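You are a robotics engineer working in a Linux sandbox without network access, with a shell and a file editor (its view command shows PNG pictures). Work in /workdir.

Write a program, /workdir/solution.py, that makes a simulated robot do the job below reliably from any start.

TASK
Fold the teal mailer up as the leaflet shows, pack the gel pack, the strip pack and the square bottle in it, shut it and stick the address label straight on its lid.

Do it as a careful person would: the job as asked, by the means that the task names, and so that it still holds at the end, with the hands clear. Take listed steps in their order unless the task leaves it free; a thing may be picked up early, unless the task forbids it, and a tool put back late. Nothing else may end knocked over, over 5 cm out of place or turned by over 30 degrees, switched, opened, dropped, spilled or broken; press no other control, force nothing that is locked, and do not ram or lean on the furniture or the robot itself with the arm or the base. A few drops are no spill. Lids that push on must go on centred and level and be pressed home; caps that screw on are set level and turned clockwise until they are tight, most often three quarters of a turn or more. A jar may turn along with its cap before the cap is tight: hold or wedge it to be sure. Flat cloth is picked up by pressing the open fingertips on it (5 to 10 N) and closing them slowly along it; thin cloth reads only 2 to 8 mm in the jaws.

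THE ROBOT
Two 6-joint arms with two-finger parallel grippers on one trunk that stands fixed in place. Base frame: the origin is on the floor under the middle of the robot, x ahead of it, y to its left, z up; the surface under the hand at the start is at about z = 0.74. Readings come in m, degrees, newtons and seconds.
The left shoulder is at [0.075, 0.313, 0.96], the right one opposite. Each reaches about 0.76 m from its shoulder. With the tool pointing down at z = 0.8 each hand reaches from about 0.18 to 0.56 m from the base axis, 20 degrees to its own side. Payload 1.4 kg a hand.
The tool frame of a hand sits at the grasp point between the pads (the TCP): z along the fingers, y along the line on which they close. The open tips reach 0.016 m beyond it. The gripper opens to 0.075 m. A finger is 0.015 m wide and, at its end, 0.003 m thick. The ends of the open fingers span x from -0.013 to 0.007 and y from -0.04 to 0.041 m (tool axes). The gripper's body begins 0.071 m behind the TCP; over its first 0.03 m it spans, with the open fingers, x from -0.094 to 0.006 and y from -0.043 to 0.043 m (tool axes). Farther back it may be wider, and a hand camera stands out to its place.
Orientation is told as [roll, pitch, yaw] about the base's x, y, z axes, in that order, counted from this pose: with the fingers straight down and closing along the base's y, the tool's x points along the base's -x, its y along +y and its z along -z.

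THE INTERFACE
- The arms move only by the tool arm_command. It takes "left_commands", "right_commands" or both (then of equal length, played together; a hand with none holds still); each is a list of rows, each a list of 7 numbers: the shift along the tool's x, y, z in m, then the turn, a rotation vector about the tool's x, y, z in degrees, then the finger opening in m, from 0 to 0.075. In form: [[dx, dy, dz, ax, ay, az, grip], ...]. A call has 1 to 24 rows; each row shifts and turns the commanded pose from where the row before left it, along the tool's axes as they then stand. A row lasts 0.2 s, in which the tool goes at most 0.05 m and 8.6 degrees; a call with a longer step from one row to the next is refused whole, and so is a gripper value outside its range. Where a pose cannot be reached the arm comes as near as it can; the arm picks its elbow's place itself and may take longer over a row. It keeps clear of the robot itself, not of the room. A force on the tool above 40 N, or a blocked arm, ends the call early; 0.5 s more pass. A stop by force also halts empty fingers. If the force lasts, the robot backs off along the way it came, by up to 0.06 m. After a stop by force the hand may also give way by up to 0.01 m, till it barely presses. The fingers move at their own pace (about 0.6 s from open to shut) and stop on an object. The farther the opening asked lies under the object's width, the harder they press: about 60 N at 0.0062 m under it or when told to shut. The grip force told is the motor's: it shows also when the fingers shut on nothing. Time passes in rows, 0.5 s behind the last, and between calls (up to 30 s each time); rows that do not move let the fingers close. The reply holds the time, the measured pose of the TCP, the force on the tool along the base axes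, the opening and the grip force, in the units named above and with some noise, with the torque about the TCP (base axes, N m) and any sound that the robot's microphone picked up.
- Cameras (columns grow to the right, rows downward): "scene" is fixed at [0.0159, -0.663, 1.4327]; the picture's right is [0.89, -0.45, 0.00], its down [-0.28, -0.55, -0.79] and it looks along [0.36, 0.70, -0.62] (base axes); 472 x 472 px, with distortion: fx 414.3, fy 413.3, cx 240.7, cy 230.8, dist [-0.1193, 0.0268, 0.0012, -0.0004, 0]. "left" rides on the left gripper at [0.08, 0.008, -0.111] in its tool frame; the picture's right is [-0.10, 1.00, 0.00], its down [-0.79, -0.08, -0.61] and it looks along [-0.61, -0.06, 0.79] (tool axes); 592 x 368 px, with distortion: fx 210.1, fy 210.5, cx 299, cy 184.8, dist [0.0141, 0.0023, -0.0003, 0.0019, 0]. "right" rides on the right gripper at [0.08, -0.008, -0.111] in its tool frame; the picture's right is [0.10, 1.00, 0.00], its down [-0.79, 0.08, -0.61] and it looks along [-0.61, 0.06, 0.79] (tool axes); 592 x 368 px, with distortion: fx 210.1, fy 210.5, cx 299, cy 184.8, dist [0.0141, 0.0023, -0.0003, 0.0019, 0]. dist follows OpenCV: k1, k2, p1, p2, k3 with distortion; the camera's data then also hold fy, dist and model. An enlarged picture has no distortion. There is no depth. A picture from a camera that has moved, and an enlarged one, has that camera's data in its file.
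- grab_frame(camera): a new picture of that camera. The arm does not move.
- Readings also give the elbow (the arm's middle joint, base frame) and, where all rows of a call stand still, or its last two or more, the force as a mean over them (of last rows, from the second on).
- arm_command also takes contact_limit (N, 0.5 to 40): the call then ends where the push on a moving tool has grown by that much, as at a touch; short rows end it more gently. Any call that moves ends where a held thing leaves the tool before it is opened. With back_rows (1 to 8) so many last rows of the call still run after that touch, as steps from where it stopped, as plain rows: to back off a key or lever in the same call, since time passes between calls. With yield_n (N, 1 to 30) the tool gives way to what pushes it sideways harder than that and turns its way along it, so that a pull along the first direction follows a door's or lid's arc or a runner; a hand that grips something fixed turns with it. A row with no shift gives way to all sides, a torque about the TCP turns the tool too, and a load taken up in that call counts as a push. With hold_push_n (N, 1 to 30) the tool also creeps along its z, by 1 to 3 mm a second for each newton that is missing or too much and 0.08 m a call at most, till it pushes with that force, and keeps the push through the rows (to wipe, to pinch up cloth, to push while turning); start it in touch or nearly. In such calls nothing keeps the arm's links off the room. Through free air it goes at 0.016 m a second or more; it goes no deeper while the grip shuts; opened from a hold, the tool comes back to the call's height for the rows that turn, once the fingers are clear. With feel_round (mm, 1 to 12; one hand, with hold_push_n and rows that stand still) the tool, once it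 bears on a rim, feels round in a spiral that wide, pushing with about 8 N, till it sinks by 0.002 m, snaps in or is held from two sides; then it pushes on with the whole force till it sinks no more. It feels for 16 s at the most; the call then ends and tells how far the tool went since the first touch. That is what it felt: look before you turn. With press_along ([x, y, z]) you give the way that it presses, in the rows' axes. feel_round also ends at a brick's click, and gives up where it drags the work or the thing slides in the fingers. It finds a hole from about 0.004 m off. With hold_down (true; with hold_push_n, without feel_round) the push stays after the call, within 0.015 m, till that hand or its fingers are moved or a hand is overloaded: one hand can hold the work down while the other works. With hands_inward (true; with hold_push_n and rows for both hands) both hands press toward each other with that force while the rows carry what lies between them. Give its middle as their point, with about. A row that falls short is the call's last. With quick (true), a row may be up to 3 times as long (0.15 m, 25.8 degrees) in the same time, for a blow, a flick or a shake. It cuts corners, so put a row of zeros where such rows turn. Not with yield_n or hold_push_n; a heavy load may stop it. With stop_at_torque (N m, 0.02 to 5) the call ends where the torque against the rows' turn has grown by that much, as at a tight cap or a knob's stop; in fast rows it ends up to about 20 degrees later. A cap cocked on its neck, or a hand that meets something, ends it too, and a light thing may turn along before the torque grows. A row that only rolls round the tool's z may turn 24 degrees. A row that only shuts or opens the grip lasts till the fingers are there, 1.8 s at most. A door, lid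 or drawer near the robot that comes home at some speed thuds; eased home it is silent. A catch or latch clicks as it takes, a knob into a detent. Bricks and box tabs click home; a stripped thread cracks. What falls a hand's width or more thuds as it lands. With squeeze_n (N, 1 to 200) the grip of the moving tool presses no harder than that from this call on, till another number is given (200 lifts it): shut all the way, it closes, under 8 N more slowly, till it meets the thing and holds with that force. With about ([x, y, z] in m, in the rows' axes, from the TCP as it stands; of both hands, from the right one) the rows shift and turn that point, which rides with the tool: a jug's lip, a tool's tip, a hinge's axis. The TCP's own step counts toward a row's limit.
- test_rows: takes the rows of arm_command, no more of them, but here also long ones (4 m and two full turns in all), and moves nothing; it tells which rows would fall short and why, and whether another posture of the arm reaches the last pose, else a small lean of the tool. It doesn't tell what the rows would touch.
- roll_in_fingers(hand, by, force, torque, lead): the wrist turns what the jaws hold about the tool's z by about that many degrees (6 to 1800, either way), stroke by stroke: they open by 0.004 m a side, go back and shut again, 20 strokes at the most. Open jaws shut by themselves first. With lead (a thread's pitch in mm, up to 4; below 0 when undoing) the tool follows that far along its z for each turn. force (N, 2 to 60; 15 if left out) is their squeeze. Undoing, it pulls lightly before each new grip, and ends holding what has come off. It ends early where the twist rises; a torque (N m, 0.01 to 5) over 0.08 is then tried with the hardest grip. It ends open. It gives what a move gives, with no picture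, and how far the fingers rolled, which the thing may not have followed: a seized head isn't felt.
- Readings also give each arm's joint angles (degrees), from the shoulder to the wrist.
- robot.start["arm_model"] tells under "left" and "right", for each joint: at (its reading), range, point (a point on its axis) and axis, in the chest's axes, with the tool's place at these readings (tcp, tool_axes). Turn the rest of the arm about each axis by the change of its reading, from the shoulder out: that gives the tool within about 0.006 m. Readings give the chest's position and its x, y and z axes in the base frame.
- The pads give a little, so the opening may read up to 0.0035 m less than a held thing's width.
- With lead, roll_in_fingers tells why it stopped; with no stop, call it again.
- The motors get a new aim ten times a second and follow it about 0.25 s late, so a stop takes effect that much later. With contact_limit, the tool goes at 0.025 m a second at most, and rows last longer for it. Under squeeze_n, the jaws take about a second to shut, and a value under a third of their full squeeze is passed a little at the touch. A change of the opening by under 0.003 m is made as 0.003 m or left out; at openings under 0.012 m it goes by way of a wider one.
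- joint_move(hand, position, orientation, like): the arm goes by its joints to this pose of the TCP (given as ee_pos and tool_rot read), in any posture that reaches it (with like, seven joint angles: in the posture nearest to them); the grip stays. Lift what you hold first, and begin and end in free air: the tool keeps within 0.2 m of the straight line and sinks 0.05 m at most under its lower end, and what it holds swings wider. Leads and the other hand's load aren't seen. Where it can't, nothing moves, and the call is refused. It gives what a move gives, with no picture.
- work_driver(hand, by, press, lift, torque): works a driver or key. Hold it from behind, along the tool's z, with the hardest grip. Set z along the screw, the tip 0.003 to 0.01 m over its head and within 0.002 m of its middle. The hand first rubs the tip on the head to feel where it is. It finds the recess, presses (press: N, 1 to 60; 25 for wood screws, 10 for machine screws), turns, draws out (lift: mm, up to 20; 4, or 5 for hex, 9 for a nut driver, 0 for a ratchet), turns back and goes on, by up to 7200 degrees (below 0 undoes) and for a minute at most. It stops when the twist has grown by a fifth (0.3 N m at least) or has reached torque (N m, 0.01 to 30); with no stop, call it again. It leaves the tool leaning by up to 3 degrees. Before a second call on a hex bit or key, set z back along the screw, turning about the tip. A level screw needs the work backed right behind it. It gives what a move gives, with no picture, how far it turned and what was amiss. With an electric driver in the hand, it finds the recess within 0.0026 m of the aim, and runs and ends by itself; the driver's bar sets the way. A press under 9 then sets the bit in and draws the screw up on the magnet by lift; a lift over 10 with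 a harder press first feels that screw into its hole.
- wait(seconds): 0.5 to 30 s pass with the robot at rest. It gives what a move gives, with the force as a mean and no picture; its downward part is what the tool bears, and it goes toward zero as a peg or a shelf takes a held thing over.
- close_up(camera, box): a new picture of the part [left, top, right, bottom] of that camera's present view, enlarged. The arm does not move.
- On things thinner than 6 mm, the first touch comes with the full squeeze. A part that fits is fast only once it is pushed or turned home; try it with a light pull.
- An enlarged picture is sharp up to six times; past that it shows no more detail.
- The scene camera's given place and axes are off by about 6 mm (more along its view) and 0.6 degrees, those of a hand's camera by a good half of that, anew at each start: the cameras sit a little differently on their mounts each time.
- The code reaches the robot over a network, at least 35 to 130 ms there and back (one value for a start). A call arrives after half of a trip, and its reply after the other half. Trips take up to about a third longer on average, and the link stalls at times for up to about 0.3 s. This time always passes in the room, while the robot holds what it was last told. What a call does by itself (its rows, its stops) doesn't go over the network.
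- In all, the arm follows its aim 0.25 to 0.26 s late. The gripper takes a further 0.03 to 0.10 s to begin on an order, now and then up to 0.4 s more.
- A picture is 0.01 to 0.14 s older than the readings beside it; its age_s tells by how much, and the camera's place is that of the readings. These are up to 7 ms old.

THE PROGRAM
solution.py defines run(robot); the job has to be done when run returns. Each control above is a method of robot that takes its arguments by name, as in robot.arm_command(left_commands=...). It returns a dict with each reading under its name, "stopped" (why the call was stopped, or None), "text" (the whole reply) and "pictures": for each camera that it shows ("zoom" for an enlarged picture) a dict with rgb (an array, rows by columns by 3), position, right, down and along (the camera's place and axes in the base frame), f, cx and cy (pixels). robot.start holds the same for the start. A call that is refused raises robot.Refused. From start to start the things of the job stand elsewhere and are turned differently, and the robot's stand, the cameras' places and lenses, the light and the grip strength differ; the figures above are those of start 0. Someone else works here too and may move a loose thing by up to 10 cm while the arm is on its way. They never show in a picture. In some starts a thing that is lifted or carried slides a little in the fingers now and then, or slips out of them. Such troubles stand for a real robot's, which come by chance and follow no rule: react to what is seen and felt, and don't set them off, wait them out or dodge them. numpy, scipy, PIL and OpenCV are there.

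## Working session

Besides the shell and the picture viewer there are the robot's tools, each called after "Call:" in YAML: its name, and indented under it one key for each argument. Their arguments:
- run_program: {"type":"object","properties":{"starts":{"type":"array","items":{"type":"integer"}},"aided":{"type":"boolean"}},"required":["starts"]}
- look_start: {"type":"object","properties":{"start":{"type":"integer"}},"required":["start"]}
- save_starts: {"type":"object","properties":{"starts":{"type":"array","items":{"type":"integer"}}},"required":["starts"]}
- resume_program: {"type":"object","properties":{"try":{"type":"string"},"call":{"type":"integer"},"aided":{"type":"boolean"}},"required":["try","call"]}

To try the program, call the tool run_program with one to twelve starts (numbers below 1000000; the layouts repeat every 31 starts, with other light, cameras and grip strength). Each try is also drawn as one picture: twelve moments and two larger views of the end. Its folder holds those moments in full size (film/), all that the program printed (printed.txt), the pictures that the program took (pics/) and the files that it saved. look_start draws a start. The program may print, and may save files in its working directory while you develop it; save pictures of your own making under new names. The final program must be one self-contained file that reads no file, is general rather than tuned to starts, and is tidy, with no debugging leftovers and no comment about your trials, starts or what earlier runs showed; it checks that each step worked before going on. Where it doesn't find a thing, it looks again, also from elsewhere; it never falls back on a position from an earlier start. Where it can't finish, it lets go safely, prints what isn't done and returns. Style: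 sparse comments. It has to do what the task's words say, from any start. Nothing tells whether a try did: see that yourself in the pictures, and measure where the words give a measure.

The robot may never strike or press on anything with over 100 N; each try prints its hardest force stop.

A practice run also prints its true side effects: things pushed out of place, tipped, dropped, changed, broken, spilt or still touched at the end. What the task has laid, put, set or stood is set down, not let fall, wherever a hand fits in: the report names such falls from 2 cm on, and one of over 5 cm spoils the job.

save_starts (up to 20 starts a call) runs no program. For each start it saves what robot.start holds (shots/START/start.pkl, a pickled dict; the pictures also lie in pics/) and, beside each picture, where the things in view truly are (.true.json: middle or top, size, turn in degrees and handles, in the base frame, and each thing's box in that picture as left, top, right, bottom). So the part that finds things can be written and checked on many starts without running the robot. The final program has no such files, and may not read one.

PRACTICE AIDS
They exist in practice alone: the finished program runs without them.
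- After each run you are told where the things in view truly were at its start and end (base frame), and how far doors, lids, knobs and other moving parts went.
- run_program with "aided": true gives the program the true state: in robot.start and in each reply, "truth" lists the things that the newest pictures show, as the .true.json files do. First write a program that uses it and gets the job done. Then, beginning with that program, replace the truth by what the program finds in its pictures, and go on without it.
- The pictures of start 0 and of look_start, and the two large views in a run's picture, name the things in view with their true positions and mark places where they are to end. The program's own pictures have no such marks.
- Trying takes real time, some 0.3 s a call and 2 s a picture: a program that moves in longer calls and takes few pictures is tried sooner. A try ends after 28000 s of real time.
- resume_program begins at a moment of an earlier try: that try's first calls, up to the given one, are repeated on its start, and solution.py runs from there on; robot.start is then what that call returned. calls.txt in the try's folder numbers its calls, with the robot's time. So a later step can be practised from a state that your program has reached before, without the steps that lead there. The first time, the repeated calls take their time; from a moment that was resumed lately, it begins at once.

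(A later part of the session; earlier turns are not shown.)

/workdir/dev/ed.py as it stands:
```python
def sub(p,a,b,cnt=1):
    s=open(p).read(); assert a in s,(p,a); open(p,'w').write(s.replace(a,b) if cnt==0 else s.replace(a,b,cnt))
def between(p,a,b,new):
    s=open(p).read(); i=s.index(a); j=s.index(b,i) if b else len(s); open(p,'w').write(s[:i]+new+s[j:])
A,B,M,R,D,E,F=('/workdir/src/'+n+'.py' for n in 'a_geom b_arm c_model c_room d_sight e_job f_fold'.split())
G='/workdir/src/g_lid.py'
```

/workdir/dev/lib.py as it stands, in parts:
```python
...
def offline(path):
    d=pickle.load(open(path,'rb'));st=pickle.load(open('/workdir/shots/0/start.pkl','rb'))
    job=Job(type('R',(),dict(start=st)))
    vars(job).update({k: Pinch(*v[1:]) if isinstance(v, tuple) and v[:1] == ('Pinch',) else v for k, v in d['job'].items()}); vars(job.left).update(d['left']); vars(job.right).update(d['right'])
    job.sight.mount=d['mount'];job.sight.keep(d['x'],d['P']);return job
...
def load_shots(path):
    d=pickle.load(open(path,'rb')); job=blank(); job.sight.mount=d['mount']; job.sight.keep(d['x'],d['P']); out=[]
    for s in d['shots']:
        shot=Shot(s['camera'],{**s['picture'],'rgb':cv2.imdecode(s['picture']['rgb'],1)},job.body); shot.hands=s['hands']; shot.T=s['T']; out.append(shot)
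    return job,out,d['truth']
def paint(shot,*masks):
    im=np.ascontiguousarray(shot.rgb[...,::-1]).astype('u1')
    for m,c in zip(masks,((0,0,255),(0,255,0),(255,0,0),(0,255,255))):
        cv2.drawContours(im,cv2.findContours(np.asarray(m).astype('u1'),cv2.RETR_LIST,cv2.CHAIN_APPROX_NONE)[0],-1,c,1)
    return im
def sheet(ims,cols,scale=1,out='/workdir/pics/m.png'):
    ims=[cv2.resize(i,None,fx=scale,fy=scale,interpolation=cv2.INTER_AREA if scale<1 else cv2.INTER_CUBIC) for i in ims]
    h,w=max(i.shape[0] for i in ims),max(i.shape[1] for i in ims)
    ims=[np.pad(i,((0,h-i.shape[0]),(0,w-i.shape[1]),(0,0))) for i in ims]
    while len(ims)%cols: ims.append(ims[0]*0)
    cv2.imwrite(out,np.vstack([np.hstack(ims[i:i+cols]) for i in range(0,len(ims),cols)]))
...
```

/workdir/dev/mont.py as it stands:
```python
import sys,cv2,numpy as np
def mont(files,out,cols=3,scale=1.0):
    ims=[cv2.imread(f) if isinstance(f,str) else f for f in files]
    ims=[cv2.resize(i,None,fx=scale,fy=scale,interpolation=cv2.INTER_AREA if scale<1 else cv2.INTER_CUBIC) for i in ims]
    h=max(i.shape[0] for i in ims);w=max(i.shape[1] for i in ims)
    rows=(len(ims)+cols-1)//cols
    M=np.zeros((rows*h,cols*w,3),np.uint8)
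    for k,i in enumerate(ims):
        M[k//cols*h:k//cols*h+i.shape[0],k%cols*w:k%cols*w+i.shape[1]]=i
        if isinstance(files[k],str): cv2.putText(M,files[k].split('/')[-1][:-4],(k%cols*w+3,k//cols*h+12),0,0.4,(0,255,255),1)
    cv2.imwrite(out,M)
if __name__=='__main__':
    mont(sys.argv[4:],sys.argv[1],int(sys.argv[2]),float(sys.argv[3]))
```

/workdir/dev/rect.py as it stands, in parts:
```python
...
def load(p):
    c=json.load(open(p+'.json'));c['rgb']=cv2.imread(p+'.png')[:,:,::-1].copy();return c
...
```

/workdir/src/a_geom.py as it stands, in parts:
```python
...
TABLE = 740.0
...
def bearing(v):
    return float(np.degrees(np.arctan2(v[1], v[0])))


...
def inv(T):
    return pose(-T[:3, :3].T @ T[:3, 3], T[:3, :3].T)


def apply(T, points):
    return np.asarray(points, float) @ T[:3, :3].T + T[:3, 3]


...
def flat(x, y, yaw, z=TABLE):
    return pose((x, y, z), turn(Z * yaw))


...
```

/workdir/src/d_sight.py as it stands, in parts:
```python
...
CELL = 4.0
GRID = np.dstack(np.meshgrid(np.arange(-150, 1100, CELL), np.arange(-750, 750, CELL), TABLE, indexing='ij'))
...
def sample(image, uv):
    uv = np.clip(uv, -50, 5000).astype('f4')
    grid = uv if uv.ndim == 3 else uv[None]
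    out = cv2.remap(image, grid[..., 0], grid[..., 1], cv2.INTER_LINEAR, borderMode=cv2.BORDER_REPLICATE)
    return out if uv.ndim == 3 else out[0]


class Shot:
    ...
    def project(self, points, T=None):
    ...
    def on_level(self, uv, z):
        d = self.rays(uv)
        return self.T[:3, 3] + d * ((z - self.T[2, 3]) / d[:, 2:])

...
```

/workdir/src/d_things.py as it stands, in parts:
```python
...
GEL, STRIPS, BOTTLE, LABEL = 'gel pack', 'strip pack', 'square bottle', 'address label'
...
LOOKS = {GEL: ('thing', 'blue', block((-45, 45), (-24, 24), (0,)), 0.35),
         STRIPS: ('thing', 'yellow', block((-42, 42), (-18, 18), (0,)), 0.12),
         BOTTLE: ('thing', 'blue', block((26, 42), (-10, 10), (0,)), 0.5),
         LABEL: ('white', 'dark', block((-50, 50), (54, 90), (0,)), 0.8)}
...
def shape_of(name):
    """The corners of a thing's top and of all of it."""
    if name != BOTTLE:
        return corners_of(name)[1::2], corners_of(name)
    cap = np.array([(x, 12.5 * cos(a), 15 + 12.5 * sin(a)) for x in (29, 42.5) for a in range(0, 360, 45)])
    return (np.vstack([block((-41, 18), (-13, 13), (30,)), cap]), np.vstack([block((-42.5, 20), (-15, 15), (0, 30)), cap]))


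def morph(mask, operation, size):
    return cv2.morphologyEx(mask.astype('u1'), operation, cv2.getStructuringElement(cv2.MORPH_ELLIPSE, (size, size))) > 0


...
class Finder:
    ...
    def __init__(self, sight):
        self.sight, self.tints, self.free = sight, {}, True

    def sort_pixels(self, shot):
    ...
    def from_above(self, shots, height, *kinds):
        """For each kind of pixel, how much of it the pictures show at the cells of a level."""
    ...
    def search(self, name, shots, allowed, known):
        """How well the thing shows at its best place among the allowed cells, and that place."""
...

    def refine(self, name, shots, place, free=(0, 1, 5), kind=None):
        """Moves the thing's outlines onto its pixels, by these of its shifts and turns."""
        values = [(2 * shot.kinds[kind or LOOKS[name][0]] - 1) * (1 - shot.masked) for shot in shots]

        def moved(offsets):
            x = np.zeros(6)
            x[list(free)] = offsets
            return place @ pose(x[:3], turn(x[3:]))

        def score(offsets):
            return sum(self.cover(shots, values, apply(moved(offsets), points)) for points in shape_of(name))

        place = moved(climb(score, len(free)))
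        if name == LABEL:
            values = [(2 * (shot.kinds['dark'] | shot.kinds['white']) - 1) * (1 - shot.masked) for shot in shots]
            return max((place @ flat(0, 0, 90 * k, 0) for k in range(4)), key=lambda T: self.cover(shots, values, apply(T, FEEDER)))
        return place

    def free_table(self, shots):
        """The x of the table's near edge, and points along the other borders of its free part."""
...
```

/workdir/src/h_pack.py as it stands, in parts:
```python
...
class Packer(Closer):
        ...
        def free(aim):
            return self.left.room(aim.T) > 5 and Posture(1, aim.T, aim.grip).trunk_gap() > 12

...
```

```bash
cd /workdir; ls runs/120_start59/ | grep -v "^s[0-9]" | tr '\n' ' '; ls runs/120_start59/pics | sed -n '1,400p' | grep -E "^44[6-9]|^45[0-7]" | tr '\n' ' '; ls runs/135_start138 | grep feeder; sed -n '/\[446\]/,/\[510\]/p' runs/120_start59/log.txt | cut -c1-200
```

```text
calls.txt film film.png log.txt pics printed.txt shots_030_survey.pkl shots_056_lost.pkl shots_219_ear.pkl shots_236_ear.pkl shots_324_ear.pkl shots_338_ear.pkl shots_420_over.pkl shots_425_inside.pkl shots_440_over.pkl shots_445_inside.pkl shots_455_lost.pkl shots_464_lost.pkl shots_473_lost.pkl shots_482_lost.pkl shots_497_over.pkl shots_502_inside.pkl shots_637_watch.pkl shots_639_watch.pkl shots_641_feeder.pkl shots_646_watch.pkl shots_648_watch.pkl shots_651_feeder.pkl shots_662_watch.pkl shots_664_watch.pkl shots_667_watch.pkl shots_669_watch.pkl shots_698_watch.pkl shots_700_watch.pkl solution.py state_close.pkl state_ears-1.pkl state_ears1.pkl state_fill.pkl state_fold_back.pkl state_fold_front.pkl state_fold_sides.pkl state_hover.pkl state_make_room.pkl state_make_sure_shut.pkl state_right.pkl state_square.pkl state_stick_label.pkl state_survey.pkl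 state_tray.pkl state_tucked.pkl state_wings.pkl 449_zoom.json 449_zoom.png 450_left.json 450_left.png 451_right.json 451_right.png 453_left.json 453_left.png shots_586_feeder.pkl
shots_596_feeder.pkl
[446] plan packing [180.  43.] [  6.  33. 159.  12.  15.  50.] 0.0 
[448] missed square bottle 0.79
[455] find square bottle 0.79 at [443.7 498.2   0. ] off [-1.3  5.2] 1.0
[455] plan packing [180.  43.] [  7.  33. 152.  12.  15.  50.] 0.0 
[457] missed square bottle 0.79
[464] find square bottle 0.79 at [443.2 498.2   0. ] off [-1.8  5.2] 1.6
[464] plan packing [180.  43.] [  8.  33. 150.  12.  15.  50.] 0.0 
[466] missed square bottle 0.79
[473] find square bottle 0.8 at [445.4 498.8   0. ] off [0.4 5.8] -1.0
[473] plan packing [180.  42.] [  6.  35. 161.  12.  13.  50.] 0.0 
[475] missed square bottle 0.8
[482] find square bottle 0.79 at [445.  499.2   0. ] off [-0.   6.2] -2.0
[482] plan packing [ 0. 43.] [  5.  33. 169.  12.  15.  50.] 0.01 
[485] find square bottle 0.74 at [443.2 507.3   0. ] off [-1.8 14.3] -8.0
[488] picked square bottle 29.6 l at [-430.9  305.3   17.6] goal [-429.3  304.6   17. ] F [-0. -0.  0.] w 29.6
[491] look 0.92 [0. 0.] err [1.5 3.4 0. ] -0.1 feR=90(+0) oR=90(+1) tR=88(+2) front=89(+1) iR=91(-1) beR=90(+0) back=89(-0) feL=90(+0) iL=90(+0) oL=90(+1) tL=89(+1) beL=90(+0)
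[496] look 0.84 [0. 0.] err [1.4 3.7 0. ] -0.3 feR=90(+0) oR=90(+1) tR=88(+2) front=89(+1) iR=91(-1) beR=90(+0) back=89(-0) feL=90(+0) iL=90(+0) oL=90(+1) tL=89(+1) beL=90(+0)
[497] in hand [-8.4 -0.   0. ] [ 0.  1. -0.]
[499] down square bottle l at [47.9 24.8 20.7] goal [50.  24.5 20. ] F [ 0.2  0.3 -2.3] w 29.6
[502] packed gel[-23.  -2.  11.]-3 str[-25.  -4.  28.]-1 squ[47.  6. 18.]-2
[504] SAVED fill
[507] look 0.91 [0. 0.] err [1.5 3.5 0. ] -0.1 feR=90(+0) oR=90(+1) tR=88(+2) front=89(+1) iR=91(-1) beR=90(+0) back=89(-0) feL=90(+0) iL=90(+0) oL=90(+1) tL=89(+1) beL=90(+0)
[507] plan taking [-10. -25.] [ 62.  72. 187.   9.   3.  50.] 0.97 
[511] taken [0.432, -0.013, 0.741] -55.0 t0 tR=89 feR=90 iR=92 oR=90 beR=90 front=89 back=89 lid=1 | r at [ 94.9 -10.8  32.5] goal [ 95.  -10.1  33.5] F [  0.1   0.7 -13.3] w 8.8
[516] look 0.8 [0. 0.] err [-0.4  4.   0. ] 0.6 feR=90(+0) oR=90(+1) tR=89(+1) front=89(+1) iR=92(-2) beR=90(+0) back=90(-0) feL=90(+0) iL=90(+0) oL=90(+1) tL=89(+1) beL=90(+0)
[522] look 0.94 [0. 0.] err [-0.5  4.1  0. ] 0.5 feR=90(+0) oR=90(+1) tR=87(+3) front=89(+1) iR=92(-2) beR=90(+0) back=90(-0) feL=90(+0) iL=90(-0) oL=90(+1) tL=89(+1) beL=90(+0)
[522] SAVED square
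[522] plan taking [-1. 55. 35.] [ 22. 178. 238.  17.  20.  50.] 1.23 
[525] plan combing [ -1. 160.  44.] [  6.  83. 218.  19.  10.  50.] 0.0 
[529] steer 12 1 [0.2 0.7 3.6] 3.02 [ 1.3 -0.2  1.7]
[530] steer 16 0 [-2.  -1.8  3.3] 3.48 [ 0.6 -0.1  1.4]
[531] wing16 [0.396, 0.001, 0.741] -91.0 t0 wR=23 lid=-1 tR=87 beR=90 oR=90 iR=92 tL=89 feR=90 | r at [114.2  56.8 104. ] goal [112.3  55.6 107.4] F [-2.1 -3.   1.1] w 23.2
[533] steer 20 1 [0.8 3.2 1.9] 2.32 [-0.1  0.1  1. ]
[534] steer 25 0 [-1.  -0.9  1.5] 2.5 [-0.  -0.1  0.7]
[535] steer 30 0 [1.6 1.6 1.6] 1.74 [-0.   0.   0.9]
[536] wing30 [0.395, 0.001, 0.742] -91.0 t0 wR=99 tR=87 lid=-1 beR=90 iR=92 oR=90 tL=89 feR=90 | r at [ 84.7  48.1 105.8] goal [ 86.3  49.8 107.5] F [-2.9  0.6  0.3] w 50.4
[537] steer 40 0 [-1.8 -1.1  2.2] 1.82 [-0.2 -0.3  0.3]
[538] steer 50 0 [-2.9  0.8  1.8] 2.48 [-0.8 -0.4  0. ]
[539] wing50 [0.397, 0.0, 0.742] -90.0 t0 wR=153 lid=-1 tR=87 beR=90 iR=92 oR=90 back=90 tL=89 | r at [ 62.4  53.  105.6] goal [ 59.5  52.  107.4] F [-2.5  1.7 -0.6] w 26.8
[541] squeezed [0.396, 0.001, 0.742] -91.0 t0 wR=172 lid=-1 tR=87 beR=90 iR=92 oR=90 back=90 tL=89 | r at [ 61.   51.4 105.3] goal [ 56.2  54.6 107.4] F [-2.7  0.5 -0.5] w 5.6
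[542] err [1.5 3.  0. ] 0.8 feR=90(+0) oR=90(+1) tR=87(+3) front=89(+1) iR=92(-2) beR=90(+0) back=90(-0) feL=90(+0) wR=172(+0) iL=90(-0) oL=90(+1) tL=89(+1) beL=90(+0)
[544] plan combing [  1. 161.  40.] [  6.  67. 199.  21.   9.  50.] 0.0 
[544] route left 4.13 [  1. 101. 248.  50.  16.  50.] 15 11l.reach[ -1.  57.  54.  85. -46.  55.]=3 12l.reach[  1.  60.  53.  87. -47.  66.]=1 13l.reach[  1.  61.  54.  84. -47.  66.]=3
[548] steer 12 1 [ 0.5 -0.1  3.1] 3.36 [-1.6 -0.3  1.9]
[549] steer 16 0 [0.9 0.8 2.9] 3.33 [-0.7 -0.1  1.4]
[550] wing16 [0.393, 0.001, 0.741] -89.0 t0 wR=172 wL=31 tR=87 tL=89 beR=90 beL=90 iR=92 oR=90 | l at [-113.1   53.6  105.2] goal [-112.3   54.9  108.2] F [ 2.2 -2.6  0.6] w 23.6
[552] steer 20 1 [-0.8  2.8  2.2] 2.01 [0.2 0.2 0.9]
[553] steer 25 0 [ 1.6 -0.3  1.8] 2.42 [0.1 0.2 0.6]
[556] steer 30 2 [-0.3 -1.8 -2.1] 1.53 [ 0.1  0.3 -0.1]
[557] wing30 [0.394, 0.001, 0.742] -90.0 t0 wR=172 wL=100 lid=-1 tL=89 tR=87 beR=90 beL=90 iR=92 iL=90 | l at [-86.   51.2 110.3] goal [-86.2  48.9 108.2] F [ 0.7 -0.2  0.2] w 49.6
[559] steer 40 1 [-0.1 -0.1 -1.2] 2.32 [-0.1  0.2  0.1]
[561] steer 50 1 [-1.3 -3.7 -1.3] 1.96 [ 0.9 -0.4 -0.5]
[562] wing50 [0.397, 0.003, 0.742] -92.0 t0 wR=172 wL=159 lid=-1 tR=87 tL=89 beR=90 beL=90 iR=92 oR=90 | l at [-58.3  57.6 109.4] goal [-59.5  54.  108.2] F [ 2.3  0.9 -0.5] w 26.8
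[564] squeezed [0.396, 0.002, 0.742] -91.0 t0 wR=172 wL=172 tR=87 tL=89 beR=90 beL=90 iR=92 oR=90 | l at [-57.4  53.2 109. ] goal [-56.2  54.8 108.1] F [ 2.4  1.  -1.4] w 6.4
[565] err [0.2 2.5 0. ] 1.2 feR=90(+0) oR=90(+1) tR=87(+3) front=89(+1) iR=92(-2) beR=90(+0) back=90(-0) feL=90(+0) wR=172(+0) iL=90(-0) oL=90(+1) tL=89(+1) beL=90(+0) wL=172(+0)
[568] wing [0.396, 0.001, 0.741] -91.0 t0 wL=172 tL=89 wR=104 beL=90 iL=90 oL=90 back=90 feL=90 | r at [130.7  33.8 168.1] goal [129.8  33.  169.3] F [ 0.8 -0.1  1.4] w 70.0
[568] SAVED wings
[570] ajar [0.396, 0.001, 0.741] -91.0 t0 wL=172 tL=89 lid=18 beL=90 iL=90 oL=90 wR=103 feL=90 back=91 | l at [-57.4  37.9 101.9] goal [-58.   41.1 102.5] F [  0.9   0.4 -13.4] w 6.4
[570] plan combing [ 1. 22. 19.] [ 6. 88. 93. 50.  7. 26.] 0.0 
[575] steer 12 2 [-2.   4.2  1.3] 4.3 [-0.5 -1.5  2.4]
[577] steer 16 1 [-1.2  1.7 -1.5] 5.61 [-1.   0.5  0.2]
[578] flap16 [0.394, 0.001, 0.741] -92.0 t0 wL=172 flap=22 tL=89 lid=24 beL=90 iL=90 oL=90 feL=90 back=91 wR=103 | r at [ 23.2   5.1 189.3] goal [ 22.    6.9 187.8] F [-1.4 -2.9 -4.3] w 35.6
[578] err [-2. -7.  0.] -1.2 feR=90(+0) oR=90(+1) tR=87(+3) front=89(+1) iR=92(-2) beR=90(+0) back=91(-1) feL=90(+0) wR=103(-2) iL=90(-0) lid=24(-4) oL=90(+1) tL=89(+1) beL=90(+0) wL=172(+0) flap=22(-
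[581] steer 20 2 [-1.4  4.6  1.2] 5.1 [-0.2  1.5 -0.7]
[585] steer 25 3 [-1.   0.9  1.2] 3.86 [-0.7  2.1 -0.4]
[586] flap25 [0.395, 0.001, 0.741] -91.0 t0 wL=172 flap=61 tL=89 lid=23 beL=90 iL=90 oL=90 wR=103 feL=90 back=91 | r at [ 23.    6.4 161. ] goal [ 22.    7.3 162.3] F [-0.7  2.1 -4.8] w 50.8
[586] err [-1.3 -6.1  0. ] -1.4 feR=90(+0) oR=90(+1) tR=87(+3) front=89(+1) iR=92(-2) beR=90(+0) back=91(-1) feL=90(+0) wR=103(-2) iL=90(-0) lid=23(-3) oL=90(+1) tL=89(+1) beL=90(+0) wL=172(+0) flap=6
[587] steer 30 0 [-1.2  0.9 -2.9] 4.8 [-0.3 -0.1 -0. ]
[588] steer 35 0 [-1.2  1.1  0.9] 4.68 [-0.3  0.1  0.1]
[589] flap35 [0.396, 0.0, 0.741] -91.0 t0 wL=172 flap=91 lid=23 tL=89 wR=103 beL=90 iL=90 oL=90 feL=90 back=91 | r at [ 23.2  11.4 135.3] goal [ 22.   11.9 136.2] F [-0.1  2.2 -4.1] w 54.4
[589] err [-2.3 -6.5  0. ] -1.3 feR=90(+0) oR=90(+1) tR=87(+3) front=89(+1) iR=92(-2) beR=90(+0) back=91(-1) feL=90(+0) wR=103(-2) iL=90(-0) lid=23(-3) oL=90(+1) tL=89(+1) beL=90(+0) wL=172(+0) flap=9
[590] steer 40 0 [-2.1 -1.1 -1.6] 4.94 [-0.4 -0.4 -0.3]
[591] flap40 [0.398, -0.001, 0.741] -90.0 t0 wL=172 flap=102 lid=22 tL=89 wR=103 beL=90 iL=90 oL=90 feL=90 tR=87 | r at [ 24.1  17.9 130.1] goal [ 22.   13.5 128.1] F [-0.5  2.5 -4.6] w 51.2
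[591] err [-3.2 -6.1  0. ] -1.4 feR=90(+0) oR=90(+1) tR=87(+3) front=89(+1) iR=92(-2) beR=90(+0) back=91(-1) feL=90(+0) wR=103(-2) iL=90(-0) lid=22(-3) oL=90(+1) tL=89(+1) beL=90(+0) wL=172(+0) flap=1
[592]    ! arm_command stopped in row 3 (right hand): the held thing left the tool; the comma []
[596] corner [0.396, -0.001, 0.741] -89.0 t0 wL=172 flap=116 lid=21 tL=89 wR=103 beL=90 iL=90 oL=90 feL=90 tR=87 | r at [ 21.8  18.2 131.5] goal [ 22.   11.  130.1] F [-0.7 -1.7 -8.2] w 36.4
[599] wing [0.396, -0.001, 0.741] -89.0 t0 flap=116 lid=23 wR=103 wL=108 tR=87 tL=89 back=91 iR=92 front=90 oR=90 | l at [-130.7   -0.1  155.6] goal [-130.    -0.6  159.5] F [-2.7 -1.   3.7] w 69.6
[601] lid25 [0.396, -0.001, 0.741] -89.0 t0 flap=116 lid=30 wR=103 wL=104 tR=87 tL=89 back=91 front=90 iR=92 oR=90 | r at [ 22.6   8.1 123.9] goal [ 22.    4.2 125.5] F [-0.2 -0.4 -4.7] w 36.4
[601] effort 5.18
[603] lid31 [0.396, -0.001, 0.741] -89.0 t0 flap=115 lid=37 wR=103 tR=87 wL=103 front=90 tL=89 back=91 iR=92 oR=90 | r at [ 22.8   1.4 117.5] goal [ 22.   -2.4 119.9] F [-0.1 -0.5 -3.9] w 36.8
[603] effort 5.11
[605] lid38 [0.396, -0.001, 0.741] -89.0 t0 flap=115 lid=44 wR=103 tR=87 front=90 wL=103 iR=92 feR=90 tL=89 back=91 | r at [ 22.8  -4.9 109.5] goal [ 22.   -9.3 112.6] F [-0.  -0.1 -3.2] w 36.8
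[605] effort 4.83
[607] lid45 [0.396, -0.001, 0.741] -89.0 t0 flap=115 lid=52 wR=103 tR=87 front=90 iR=92 feR=90 wL=103 oR=90 back=91 | r at [ 23.5 -10.8 100.4] goal [ 22.  -15.3 104.4] F [ 0.5 -0.6 -1. ] w 36.8
[607] effort 4.14
[609] lid51 [0.396, -0.001, 0.741] -89.0 t0 flap=115 lid=58 wR=103 front=90 tR=87 feR=90 iR=92 oR=90 back=91 wL=103 | r at [ 23.1 -14.8  92.6] goal [ 22.  -19.6  97. ] F [ 0.7 -1.2  0.6] w 36.8
[609] effort 3.26
[611] lid56 [0.396, -0.001, 0.741] -89.0 t0 flap=114 lid=62 wR=103 front=90 tR=87 feR=90 iR=92 oR=90 back=91 wL=103 | r at [ 23.  -17.3  86.9] goal [ 22.  -22.6  90.4] F [ 1.1 -2.3  2.4] w 36.8
[611] effort 2.55
[613] lid60 [0.396, -0.001, 0.741] -89.0 t0 flap=113 lid=66 front=90 wR=103 tR=87 feR=90 iR=92 oR=90 back=91 beR=90 | r at [ 22.6 -19.9  82.6] goal [ 22.  -24.6  85. ] F [ 1.3 -3.   2.8] w 36.8
[613] effort 2.07
[615] lid64 [0.396, -0.001, 0.741] -89.0 t0 flap=112 lid=69 front=90 wR=103 tR=87 feR=90 iR=92 oR=90 back=91 beR=90 | r at [ 22.5 -21.8  78.1] goal [ 22.  -26.2  79.4] F [ 1.5 -3.5  3.7] w 36.8
[615] effort 2.0
[617] lid69 [0.396, -0.001, 0.741] -89.0 t0 flap=109 lid=73 front=90 wR=103 tR=87 feR=90 iR=92 oR=90 back=91 beR=90 | r at [ 22.8 -24.3  71.8] goal [ 22.  -27.6  72.4] F [ 1.3 -2.6  1.6] w 36.4
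[617] effort 2.0
[617] SAVED tucked
[619] down69 [0.391, -0.002, 0.741] -91.0 t0 flap=103 lid=67 front=88 wR=103 tR=87 feR=90 iR=92 oR=90 back=91 beR=90 | r at [ 23.5 -32.5  76.9] goal [ 22.  -39.1  78.8] F [ 0.2 -2.4 -2.3] w 58.4
[621] down72 [0.391, -0.002, 0.741] -91.0 t0 flap=102 lid=70 front=88 wR=103 tR=87 feR=90 iR=92 oR=90 back=91 tL=89 | r at [ 23.8 -39.6  80.1] goal [ 22.  -50.3  83.8] F [-0.1 -2.2 -1.4] w 74.4
[623] down81 [0.391, -0.002, 0.741] -91.0 t0 flap=96 lid=83 front=89 wR=103 tR=87 feR=90 iR=92 oR=90 back=91 beR=90 | r at [ 23.1 -43.9  67.1] goal [ 22.  -53.2  73.1] F [ 0.  -2.5 -2.5] w 74.8
[625] down90 [0.39, -0.003, 0.741] -92.0 t0 front=89 flap=88 lid=91 wR=103 feR=90 tR=87 iR=92 oR=90 back=91 beR=90 | r at [ 23.6 -45.8  57.9] goal [ 22.  -54.5  62. ] F [-0.7 -1.9 -5.4] w 74.4
[627] down90 [0.39, -0.003, 0.741] -92.0 t0 front=89 flap=88 lid=91 wR=103 feR=90 tR=87 iR=92 oR=90 back=91 beR=90 | r at [ 24.  -45.8  57.4] goal [ 22.  -54.5  62. ] F [ 0.1 -2.6 -5.1] w 74.4
[631] free [0.389, -0.003, 0.741] -92.0 t0 lid=91 front=89 flap=88 tR=87 tL=89 wR=103 feR=90 iR=92 oR=90 oL=90 | r at [ 20.7 -53.1 118. ] goal [ 22.  -54.5 122. ] F [ 0.9 -1.1  4.9] w 74.4
[635] SAVED close
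[635] plan viewing [ 20.   0. 170.  90.  22.] [ 27. 205. 216.  50.  50.  50.] 0.0 
[637] box 0.79 [ 8.1  2.1 -1.1] -0.35
[637] plan viewing [-90.  10. 150.  70.  25.] [ 32. 183. 203.  50.  50.  50.] 0.0 
[639] box 0.68 [ 7.7  4.  -1.1] 0.26
[639] lid 96 91
[639] SAVED make_sure_shut
[641] find address label 0.99 at [ 466.8 -454.9   75. ] off [ 4.8 -3.9] 0.0
[641] plan labelling [ 1. 10. 32.  9.] [ 6. 45. 22. 24. 50. 50.] 0.0 
[644] plan viewing [ 20.   0. 170.  90.  22.] [ 28. 205. 238.  50.  50.  50.] 0.0 
[646] box 0.8 [ 0.5 -3.5 -0.6] -1.01
[646] plan viewing [-90.  10. 150.  70.  25.] [ 38. 183. 202.  50.  50.  50.] 0.0 
[648] box 0.65 [ 1.6 -2.2 -1.5] -0.49
[648] nudged 12.95 err [3.  7.2 0. ] 0.7 feR=90(+0) oR=90(+1) tR=87(+3) front=90(+1) iR=92(-2) beR=90(+0) back=91(-1) feL=90(+0) wR=103(-13) iL=90(-0) lid=91(-1) oL=90(+1) tL=89(+1) beL=90(+0) wL=103(
[651] find address label 0.98 at [ 466.8 -454.9   75. ] off [ 4.8 -3.9] 0.0
[651] plan labelling [ 1.  5. 32.  1.] [ 8. 50. 35. 50. 50. 50.] 0.0 
[651] plan labelling [ 1.  5. 32.] [ 7. 50. 31. 50. 50. 50.] 0.0 
[654] reached [0.416, -0.003, 0.741] -80.0 t0 tL=89 feL=90 oL=90 iL=90 wL=103 beL=90 lid=91 front=90 flap=88 | r at [484.4 -69.4  78.3] goal [485.6 -69.9  78. ] F [ 0.   0.9 -0.9] w 28.0
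[656] prised 15 [-0.7  0.1  0.9] 1.42 {'name': 'label feeder', 'centre': [0.498, -0.442, 0.777], 'size': [0.12, 0.118, 0.075], 'yaw': -75.0, 'tilt': 0, 'foot_top_z': [0.74, 0.815]}
[658] peeled [0.416, -0.003, 0.741] -80.0 t0 tL=89 feL=90 oL=90 iL=90 wL=103 beL=90 lid=91 front=90 flap=88 | r at [484.3 -42.1 201.5] goal [483.4 -41.3 205.3] F [ 0.2 -0.4  1.2] w 0.0
[660] plan viewing [ 20.   0. 170.  90.  22.] [ 28. 205. 236.  50.  50.  50.] 0.0 
[662] box 0.8 [ 0.3 -2.4 -1.2] -0.53
[662] plan viewing [-90.  10. 150.  70.  25.] [ 38. 183. 201.  50.  50.  50.] 0.0 
[664] box 0.65 [ 0.6 -0.4 -1. ] 0.09
[664] label 0 0.96 [ 1.7  0.5  2.5 -9.1 -1.3  6.4 14.3  2.5]
[664] hover [ 49.2 -39.9  81.4  37.7  30.   22.3 -53.9  18.7  25.9 -42.3 -50.   86.6] [-0.  -2.2 -3.6] [ 31.5 -31.4  -2.8] TRUE label [0.41, -0.023, 0.854] -72.0 t42 [0.822, 0.887] lid [0.417, -0.003,
[665] plan viewing [ 20.   0. 170.  90.  22.] [ 28. 205. 235.  50.  50.  50.] 0.0 
[667] box 0.79 [-0.1 -0.6 -0.8] -0.22
[667] plan viewing [-90.  10. 150.  70.  25.] [ 38. 183. 201.  50.  50.  50.] 0.0 
[669] box 0.77 [ 0.2  1.3 -1.6] 0.44
[669] label 0 0.93 [ 1.4  0.8  3.9 -8.8 -1.1  6.2 15.4  2.8]
[669] hover [ 50.8 -21.4  70.1  46.7  48.6  10.2 -45.6  43.6   9.7 -41.4 -25.2  71.3] [0.  0.3 0.5] [ 31.5 -31.7  -3.7] TRUE label [0.432, -0.024, 0.841] -75.0 t42 [0.809, 0.873] lid [0.417, -0.003, 0
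[669] SAVED hover
[671] touch [0.416, -0.003, 0.741] -80.0 t0 tR=87 wR=103 lid=91 iR=92 feR=90 oR=90 tL=89 flap=88 front=90 beR=90 | r at [ 56.  -11.2 106.7] goal [ 55.8 -11.9 108.1] F [ 0.3 -1.2  1.1] w 0.0
[671] TRUE label [0.433, -0.022, 0.831] -75.0 t39 [0.801, 0.861] lid [0.417, -0.003, 0.797] None 91.4 box [0.416, -0.003, 0.741] -80.0
[673] laid [0.417, -0.003, 0.741] -80.0 t0 feR=90 tR=87 wR=103 iR=92 front=90 flap=88 oR=90 lid=91 beR=90 tL=89 | r at [ 52.7 -33.4  65.5] goal [ 50.8 -30.7  67.5] F [ 0.5 -0.8  1.4] w 0.0
[673] TRUE label [0.418, -0.024, 0.806] -79.0 t3 [0.797, 0.815] lid [0.417, -0.003, 0.797] None 91.4 box [0.417, -0.003, 0.741] -80.0
[673] plan pinning [56. 22. 18.] [ 48.  94. 141.  50.  50.  20.] 0.0 
[677] open [0.417, -0.003, 0.741] -80.0 t0 lid=92 tR=87 feR=90 back=91 wR=103 iR=92 front=89 flap=88 oR=90 wL=103 | r at [ 52.5 -31.2  69.1] goal [ 50.8 -30.7  71.5] F [ 0.7 -2.1  1.8] w 12.0
[679] out [0.417, -0.003, 0.741] -80.0 t0 lid=92 back=91 flap=88 front=89 wR=103 feR=90 tR=87 wL=103 iR=92 tL=89 | r at [ 52.  -62.3  87.3] goal [ 51.5 -61.7  87.7] F [ 1.5 -3.8  2.2] w 12.0
[679] TRUE label [0.418, -0.024, 0.8] -80.0 t5 [0.797, 0.803] lid [0.417, -0.003, 0.797] None 91.5 box [0.417, -0.003, 0.741] -80.0
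[681] plan stroking [18. 80. 31.  9.] [ 24.  87. 109.  50.  50.  19.] 0.0 
[688] wiped [0.417, -0.003, 0.741] -80.0 t0 tL=89 wL=103 iL=90 oL=90 feL=90 beL=90 lid=92 tR=87 wR=103 back=91 | r at [40.1 34.5 60.9] goal [60.  37.5 58.5] F [ 3.8  0.8 -3.5] w 0.0
[688] TRUE label [0.419, -0.024, 0.799] -79.0 t3 [0.796, 0.801] lid [0.417, -0.003, 0.797] None 91.5 box [0.417, -0.003, 0.741] -80.0
[693] wiped [0.417, -0.003, 0.741] -80.0 t0 tL=89 wL=103 iL=90 oL=90 tR=87 wR=103 feL=90 beL=90 feR=90 iR=92 | r at [ 48.6 -31.1  57.8] goal [ 60.  -37.5  58.5] F [ 3.  -0.6 -2.1] w 0.0
[693] TRUE label [0.418, -0.024, 0.799] -79.0 t3 [0.796, 0.801] lid [0.417, -0.003, 0.797] None 91.5 box [0.417, -0.003, 0.741] -80.0
[696] plan viewing [ 20.   0. 170.  90.  22.] [ 28. 205. 236.  50.  50.  50.] 0.0 
[698] box 0.76 [-0.4 -0.7 -1.2] -0.32
[698] plan viewing [-90.  10. 150.  70.  25.] [ 38. 183. 201.  50.  50.  50.] 0.0 
[700] box 0.68 [ 0.1  1.3 -1.6] 0.1
[701] label 0 1.0 [ 0.6 -2.1 -0.7  1.5 -0.1  0.2 -0.3 -0. ]
[701] done [ 0.5 -2.2  0. ] 0.23 95 TRUE label [0.418, -0.024, 0.799] -79.0 t3 [0.797, 0.801] lid [0.417, -0.003, 0.797] None 91.4 box [0.417, -0.003, 0.741] -80.0
[701] SAVED stick_label
[701] real 2334.04 cpu 75.98
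```

```bash
cd /workdir; ls runs/120_start59/pics | grep -E "left.png" | tr '\n' ' ' | cut -c1-2000 | tr ' ' '\n' | awk -F_ '$1>395 && $1<470' | tr '\n' ' '; grep -nE "^(44[6-9]|45[0-9]|485) " runs/120_start59/calls.txt | head -20; ls runs/120_start59/pics | wc -l
```

```text
398_left.png 399_left.png 403_left.png 416_left.png 421_left.png 424_left.png 428_left.png 437_left.png 444_left.png 450_left.png 453_left.png 466_left.png 446:446 703.9 s arm_command
447:447 707.1 s arm_command
448:448 707.1 s grab_frame
449:449 711.6 s arm_command
450:450 714.2 s arm_command
451:451 714.5 s grab_frame
452:452 716.4 s arm_command
453:453 716.4 s grab_frame
454:454 718.8 s arm_command
455:455 718.9 s grab_frame
456:456 722.7 s arm_command
457:457 722.8 s grab_frame
458:458 727.1 s arm_command
459:459 729.7 s arm_command
485:485 774.7 s grab_frame
426
```

```bash
cd /workdir; cat > /tmp/t.py <<'E'
exec(open('dev/lib.py').read())
import json
from PIL import Image
fs=sorted(glob.glob('runs/120_start59/pics/*_left.json'))
out=[]
for f in fs:
    j=json.load(open(f)); p=np.array(j['position'])
    if p[1]>0.35 and int(f.split('/')[-1][:3])>250: print(f.split('/')[-1],p.round(3),np.round(j['along'],2)); out.append(f)
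E
python3 /tmp/t.py
```

```text
354_left.json [0.2 0.4 1. ] [ 0.6 -0.7 -0.5]
444_left.json [0.2 0.4 1. ] [ 0.6 -0.7 -0.5]
450_left.json [0.2 0.4 1. ] [ 0.6 -0.7 -0.5]
453_left.json [0.4 0.4 1. ] [ 0.5  0.2 -0.8]
474_left.json [0.4 0.5 0.9] [-0.1 -0.6 -0.8]
495_left.json [0.4 0.6 1. ] [ 0.3 -0.6 -0.7]
502_left.json [0.2 0.4 1. ] [ 0.6 -0.7 -0.5]
504_left.json [0.4 0.6 1. ] [ 0.3 -0.6 -0.7]
512_left.json [0.2 0.4 1. ] [ 0.6 -0.7 -0.5]
514_left.json [0.4 0.6 1. ] [ 0.3 -0.6 -0.7]
521_left.json [0.2 0.4 1. ] [ 0.6 -0.7 -0.5]
523_left.json [0.4 0.6 1. ] [ 0.3 -0.6 -0.7]
530_left.json [0.2 0.4 1. ] [ 0.6 -0.7 -0.5]
534_left.json [0.5 0.4 1. ] [-0.2  0.6 -0.7]
555_left.json [0.2 0.4 1. ] [ 0.6 -0.7 -0.5]
566_left.json [0.2 0.4 1. ] [ 0.6 -0.7 -0.5]
571_left.json [0.2 0.4 1. ] [ 0.6 -0.7 -0.5]
```

```bash
cd /workdir; rm -f pics/m.png; python3 dev/mont.py pics/m.png 2 1.2 runs/120_start59/pics/495_left.png runs/120_start59/pics/504_left.png runs/120_start59/pics/534_left.png runs/120_start59/pics/453_left.png
```

```text
(no output)
```

View /workdir/pics/m.png

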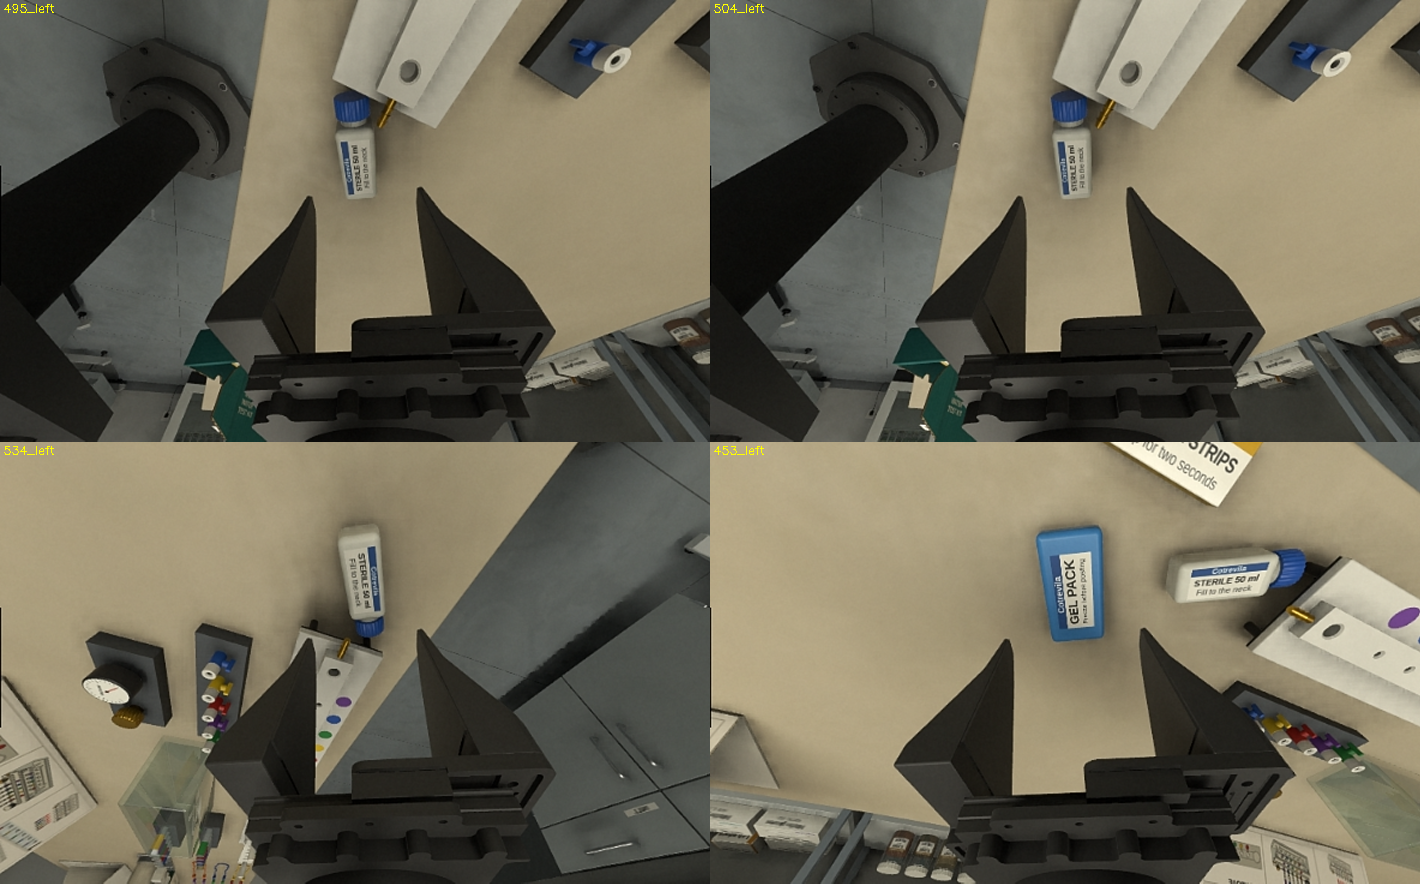

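```bash
cd /workdir; python3 - <<'E'
exec(open('dev/ed.py').read())
T='/workdir/src/d_things.py'
sub(T,'''        values = [(2 * shot.kinds[kind or LOOKS[name][0]] - 1) * (1 - shot.masked) for shot in shots]

        def moved''','''        values = [(2 * shot.kinds[kind or LOOKS[name][0]] - 1) * (1 - shot.masked) for shot in shots]
        if name != LABEL and not kind:
            values = [np.minimum(value, self.over_free_table(shot)) for shot, value in zip(shots, values)]

        def moved''')
sub(T,'''    def refine(self, name''','''    def over_free_table(self, shot):
        """1 where a pixel has the free part of the table behind it, 0 where it may show other people's things."""
        height, width = shot.light.shape
        uv = np.dstack(np.meshgrid(np.arange(1.5, width, 4), np.arange(1.5, height, 4)))
        cells = (shot.on_level(uv, TABLE) - GRID[0, 0])[:, 1::-1].reshape(uv.shape) / CELL
        return cv2.resize(sample(self.free.astype('f4'), cells), (width, height))

    def refine(self, name''')
sub(T,"sight, {}, True","sight, {}, np.ones(GRID.shape[:2], bool)")
E
cat > /tmp/t.py <<'E'
exec(open('dev/lib.py').read())
import json
st='runs/120_start59/state_tray.pkl'
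job=offline(st); job.finder.free,job.finder.tints=pickle.load(open(st,'rb'))['finder']
def shot_of(f,width=60):
    j=json.load(open(f+'.json')); j['rgb']=cv2.imread(f+'.png')[...,::-1]
    s=Shot('left',j,job.body); s.hands={'left':(s.given@inv(job.sight.mount['left']),width),'right':s.hands['right']}
    job.finder.sort_pixels(s); return s
truth=flat(445,493,bearing(job.places[BOTTLE][:,0]))
ims=[]
for n in (495,504,514,523,534,453):
    s=shot_of(f'runs/120_start59/pics/{n}_left',60 if n!=453 else 75)
    x,y,_=np.moveaxis(GRID,2,0)
    sc,pl=job.finder.search(BOTTLE,[s],np.hypot(x-445,y-495)<22,{})
    new=job.finder.refine(BOTTLE,[s],pl); old=job.finder.refine(BOTTLE,[s],pl,kind='thing')
    print(n,round(sc,2),pl[:2,3],bearing(pl[:,0]),'old',old[:2,3],round(bearing(old[:,0])),'new',new[:2,3],round(bearing(new[:,0])))
    def m(P):
        k=np.zeros(s.light.shape,'u1'); cv2.fillConvexPoly(k,cv2.convexHull(s.project(apply(P,shape_of(BOTTLE)[1])).astype('i4')),1); return k
    ims.append(paint(s,m(old),m(new),job.finder.over_free_table(s)>.5))
sheet([ims[0],ims[4]],2,1.3)
print(job.places[BOTTLE][:2,3],bearing(job.places[BOTTLE][:,0]))
E
rm -f pics/m.png; python3 /tmp/t.py; grep -E "bottle" runs/120_start59/log.txt | head -12 | cut -c1-150
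```

```text
495 0.8 [446. 494.] 110.0 old [433.4 549. ] 95 new [433.4 549. ] 95
504 0.78 [446. 494.] 110.0 old [432.1 549.6] 98 new [432.1 549.6] 98
514 0.78 [446. 494.] 110.0 old [434.1 552.5] 91 new [434.1 552.5] 91
523 0.8 [446. 494.] 110.0 old [432.3 550.3] 96 new [432.3 550.3] 96
534 0.76 [446. 498.] 110.0 old [442.7 505.9] 116 new [442.7 505.9] 116
453 0.76 [446. 498.] 130.0 old [438.6 514.5] 112 new [438.6 514.5] 112
[448. 500.] 119.99999999999999
[30] find square bottle 0.92 at [423.7 237.4   0. ] off [1.7 7.4] 3.0
[30] spots square bottle 31
[32] find square bottle 0.95 at [424.6 232.7   0. ] off [2.6 2.7] 0.0
[35] picked square bottle 29.6 l at [-266.1 -154.1   16. ] goal [-267.1 -153.3   17. ] F [-0.   0.2 -1.9] w 29.6
[39] down square bottle l at [-522.2 -230.5   16. ] goal [-524.9 -227.8   17. ] F [-0.2  0.4 -3.6] w 29.6
[448] missed square bottle 0.79
[455] find square bottle 0.79 at [443.7 498.2   0. ] off [-1.3  5.2] 1.0
[457] missed square bottle 0.79
[464] find square bottle 0.79 at [443.2 498.2   0. ] off [-1.8  5.2] 1.6
[466] missed square bottle 0.79
[473] find square bottle 0.8 at [445.4 498.8   0. ] off [0.4 5.8] -1.0
[475] missed square bottle 0.8
```

View /workdir/pics/m.png

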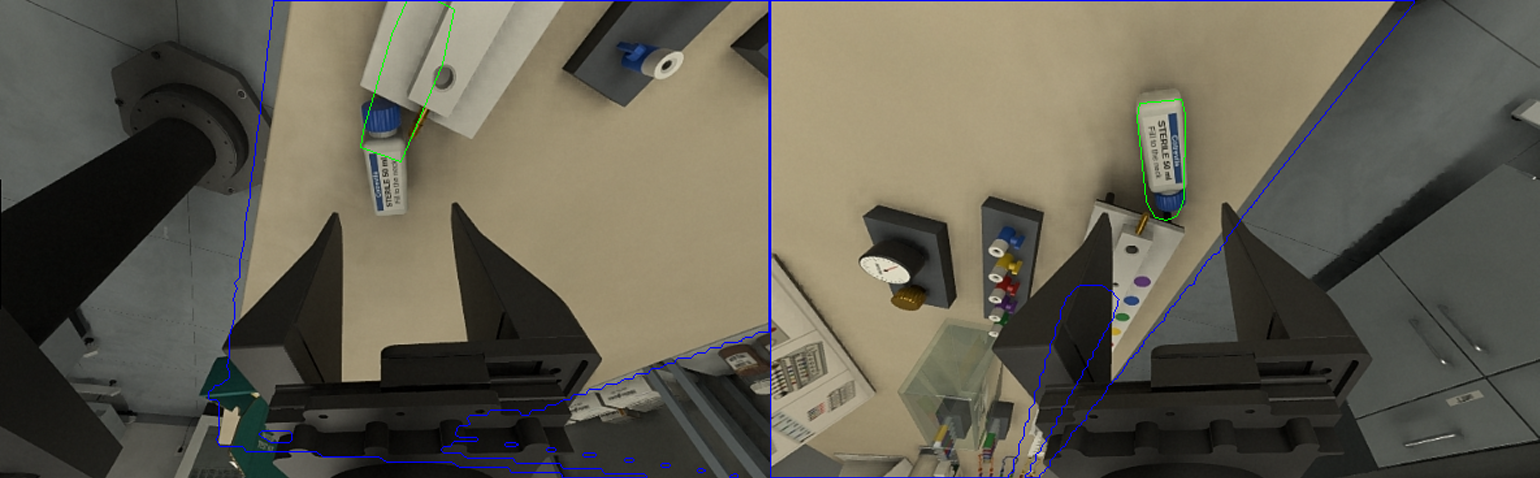

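```bash
cd /workdir; cat > /tmp/t.py <<'E'
exec(open('dev/lib.py').read())
ims=[]
for d in ['120_start59']+['135_start%d'%k for k in (124,125,129,130,132,133,134,135,136,137,138)]:
    job,shots,truth=load_shots(glob.glob(f'runs/{d}/shots_*_survey.pkl')[0])
    for s in shots: job.finder.sort_pixels(s)
    bare=morph(np.any([job.finder.from_above([s],0,'table')[0]>0.9 for s in shots],0),cv2.MORPH_OPEN,5)
    job.finder.free_table(shots)
    im=np.dstack([bare*200,bare*200,job.finder.free*150]).astype('u1')
    ims.append(np.ascontiguousarray(im[270:70:-1,::-1]))
sheet(ims,4,1.05)
E
rm -f pics/m.png; python3 /tmp/t.py
```

```text
(no output)
```

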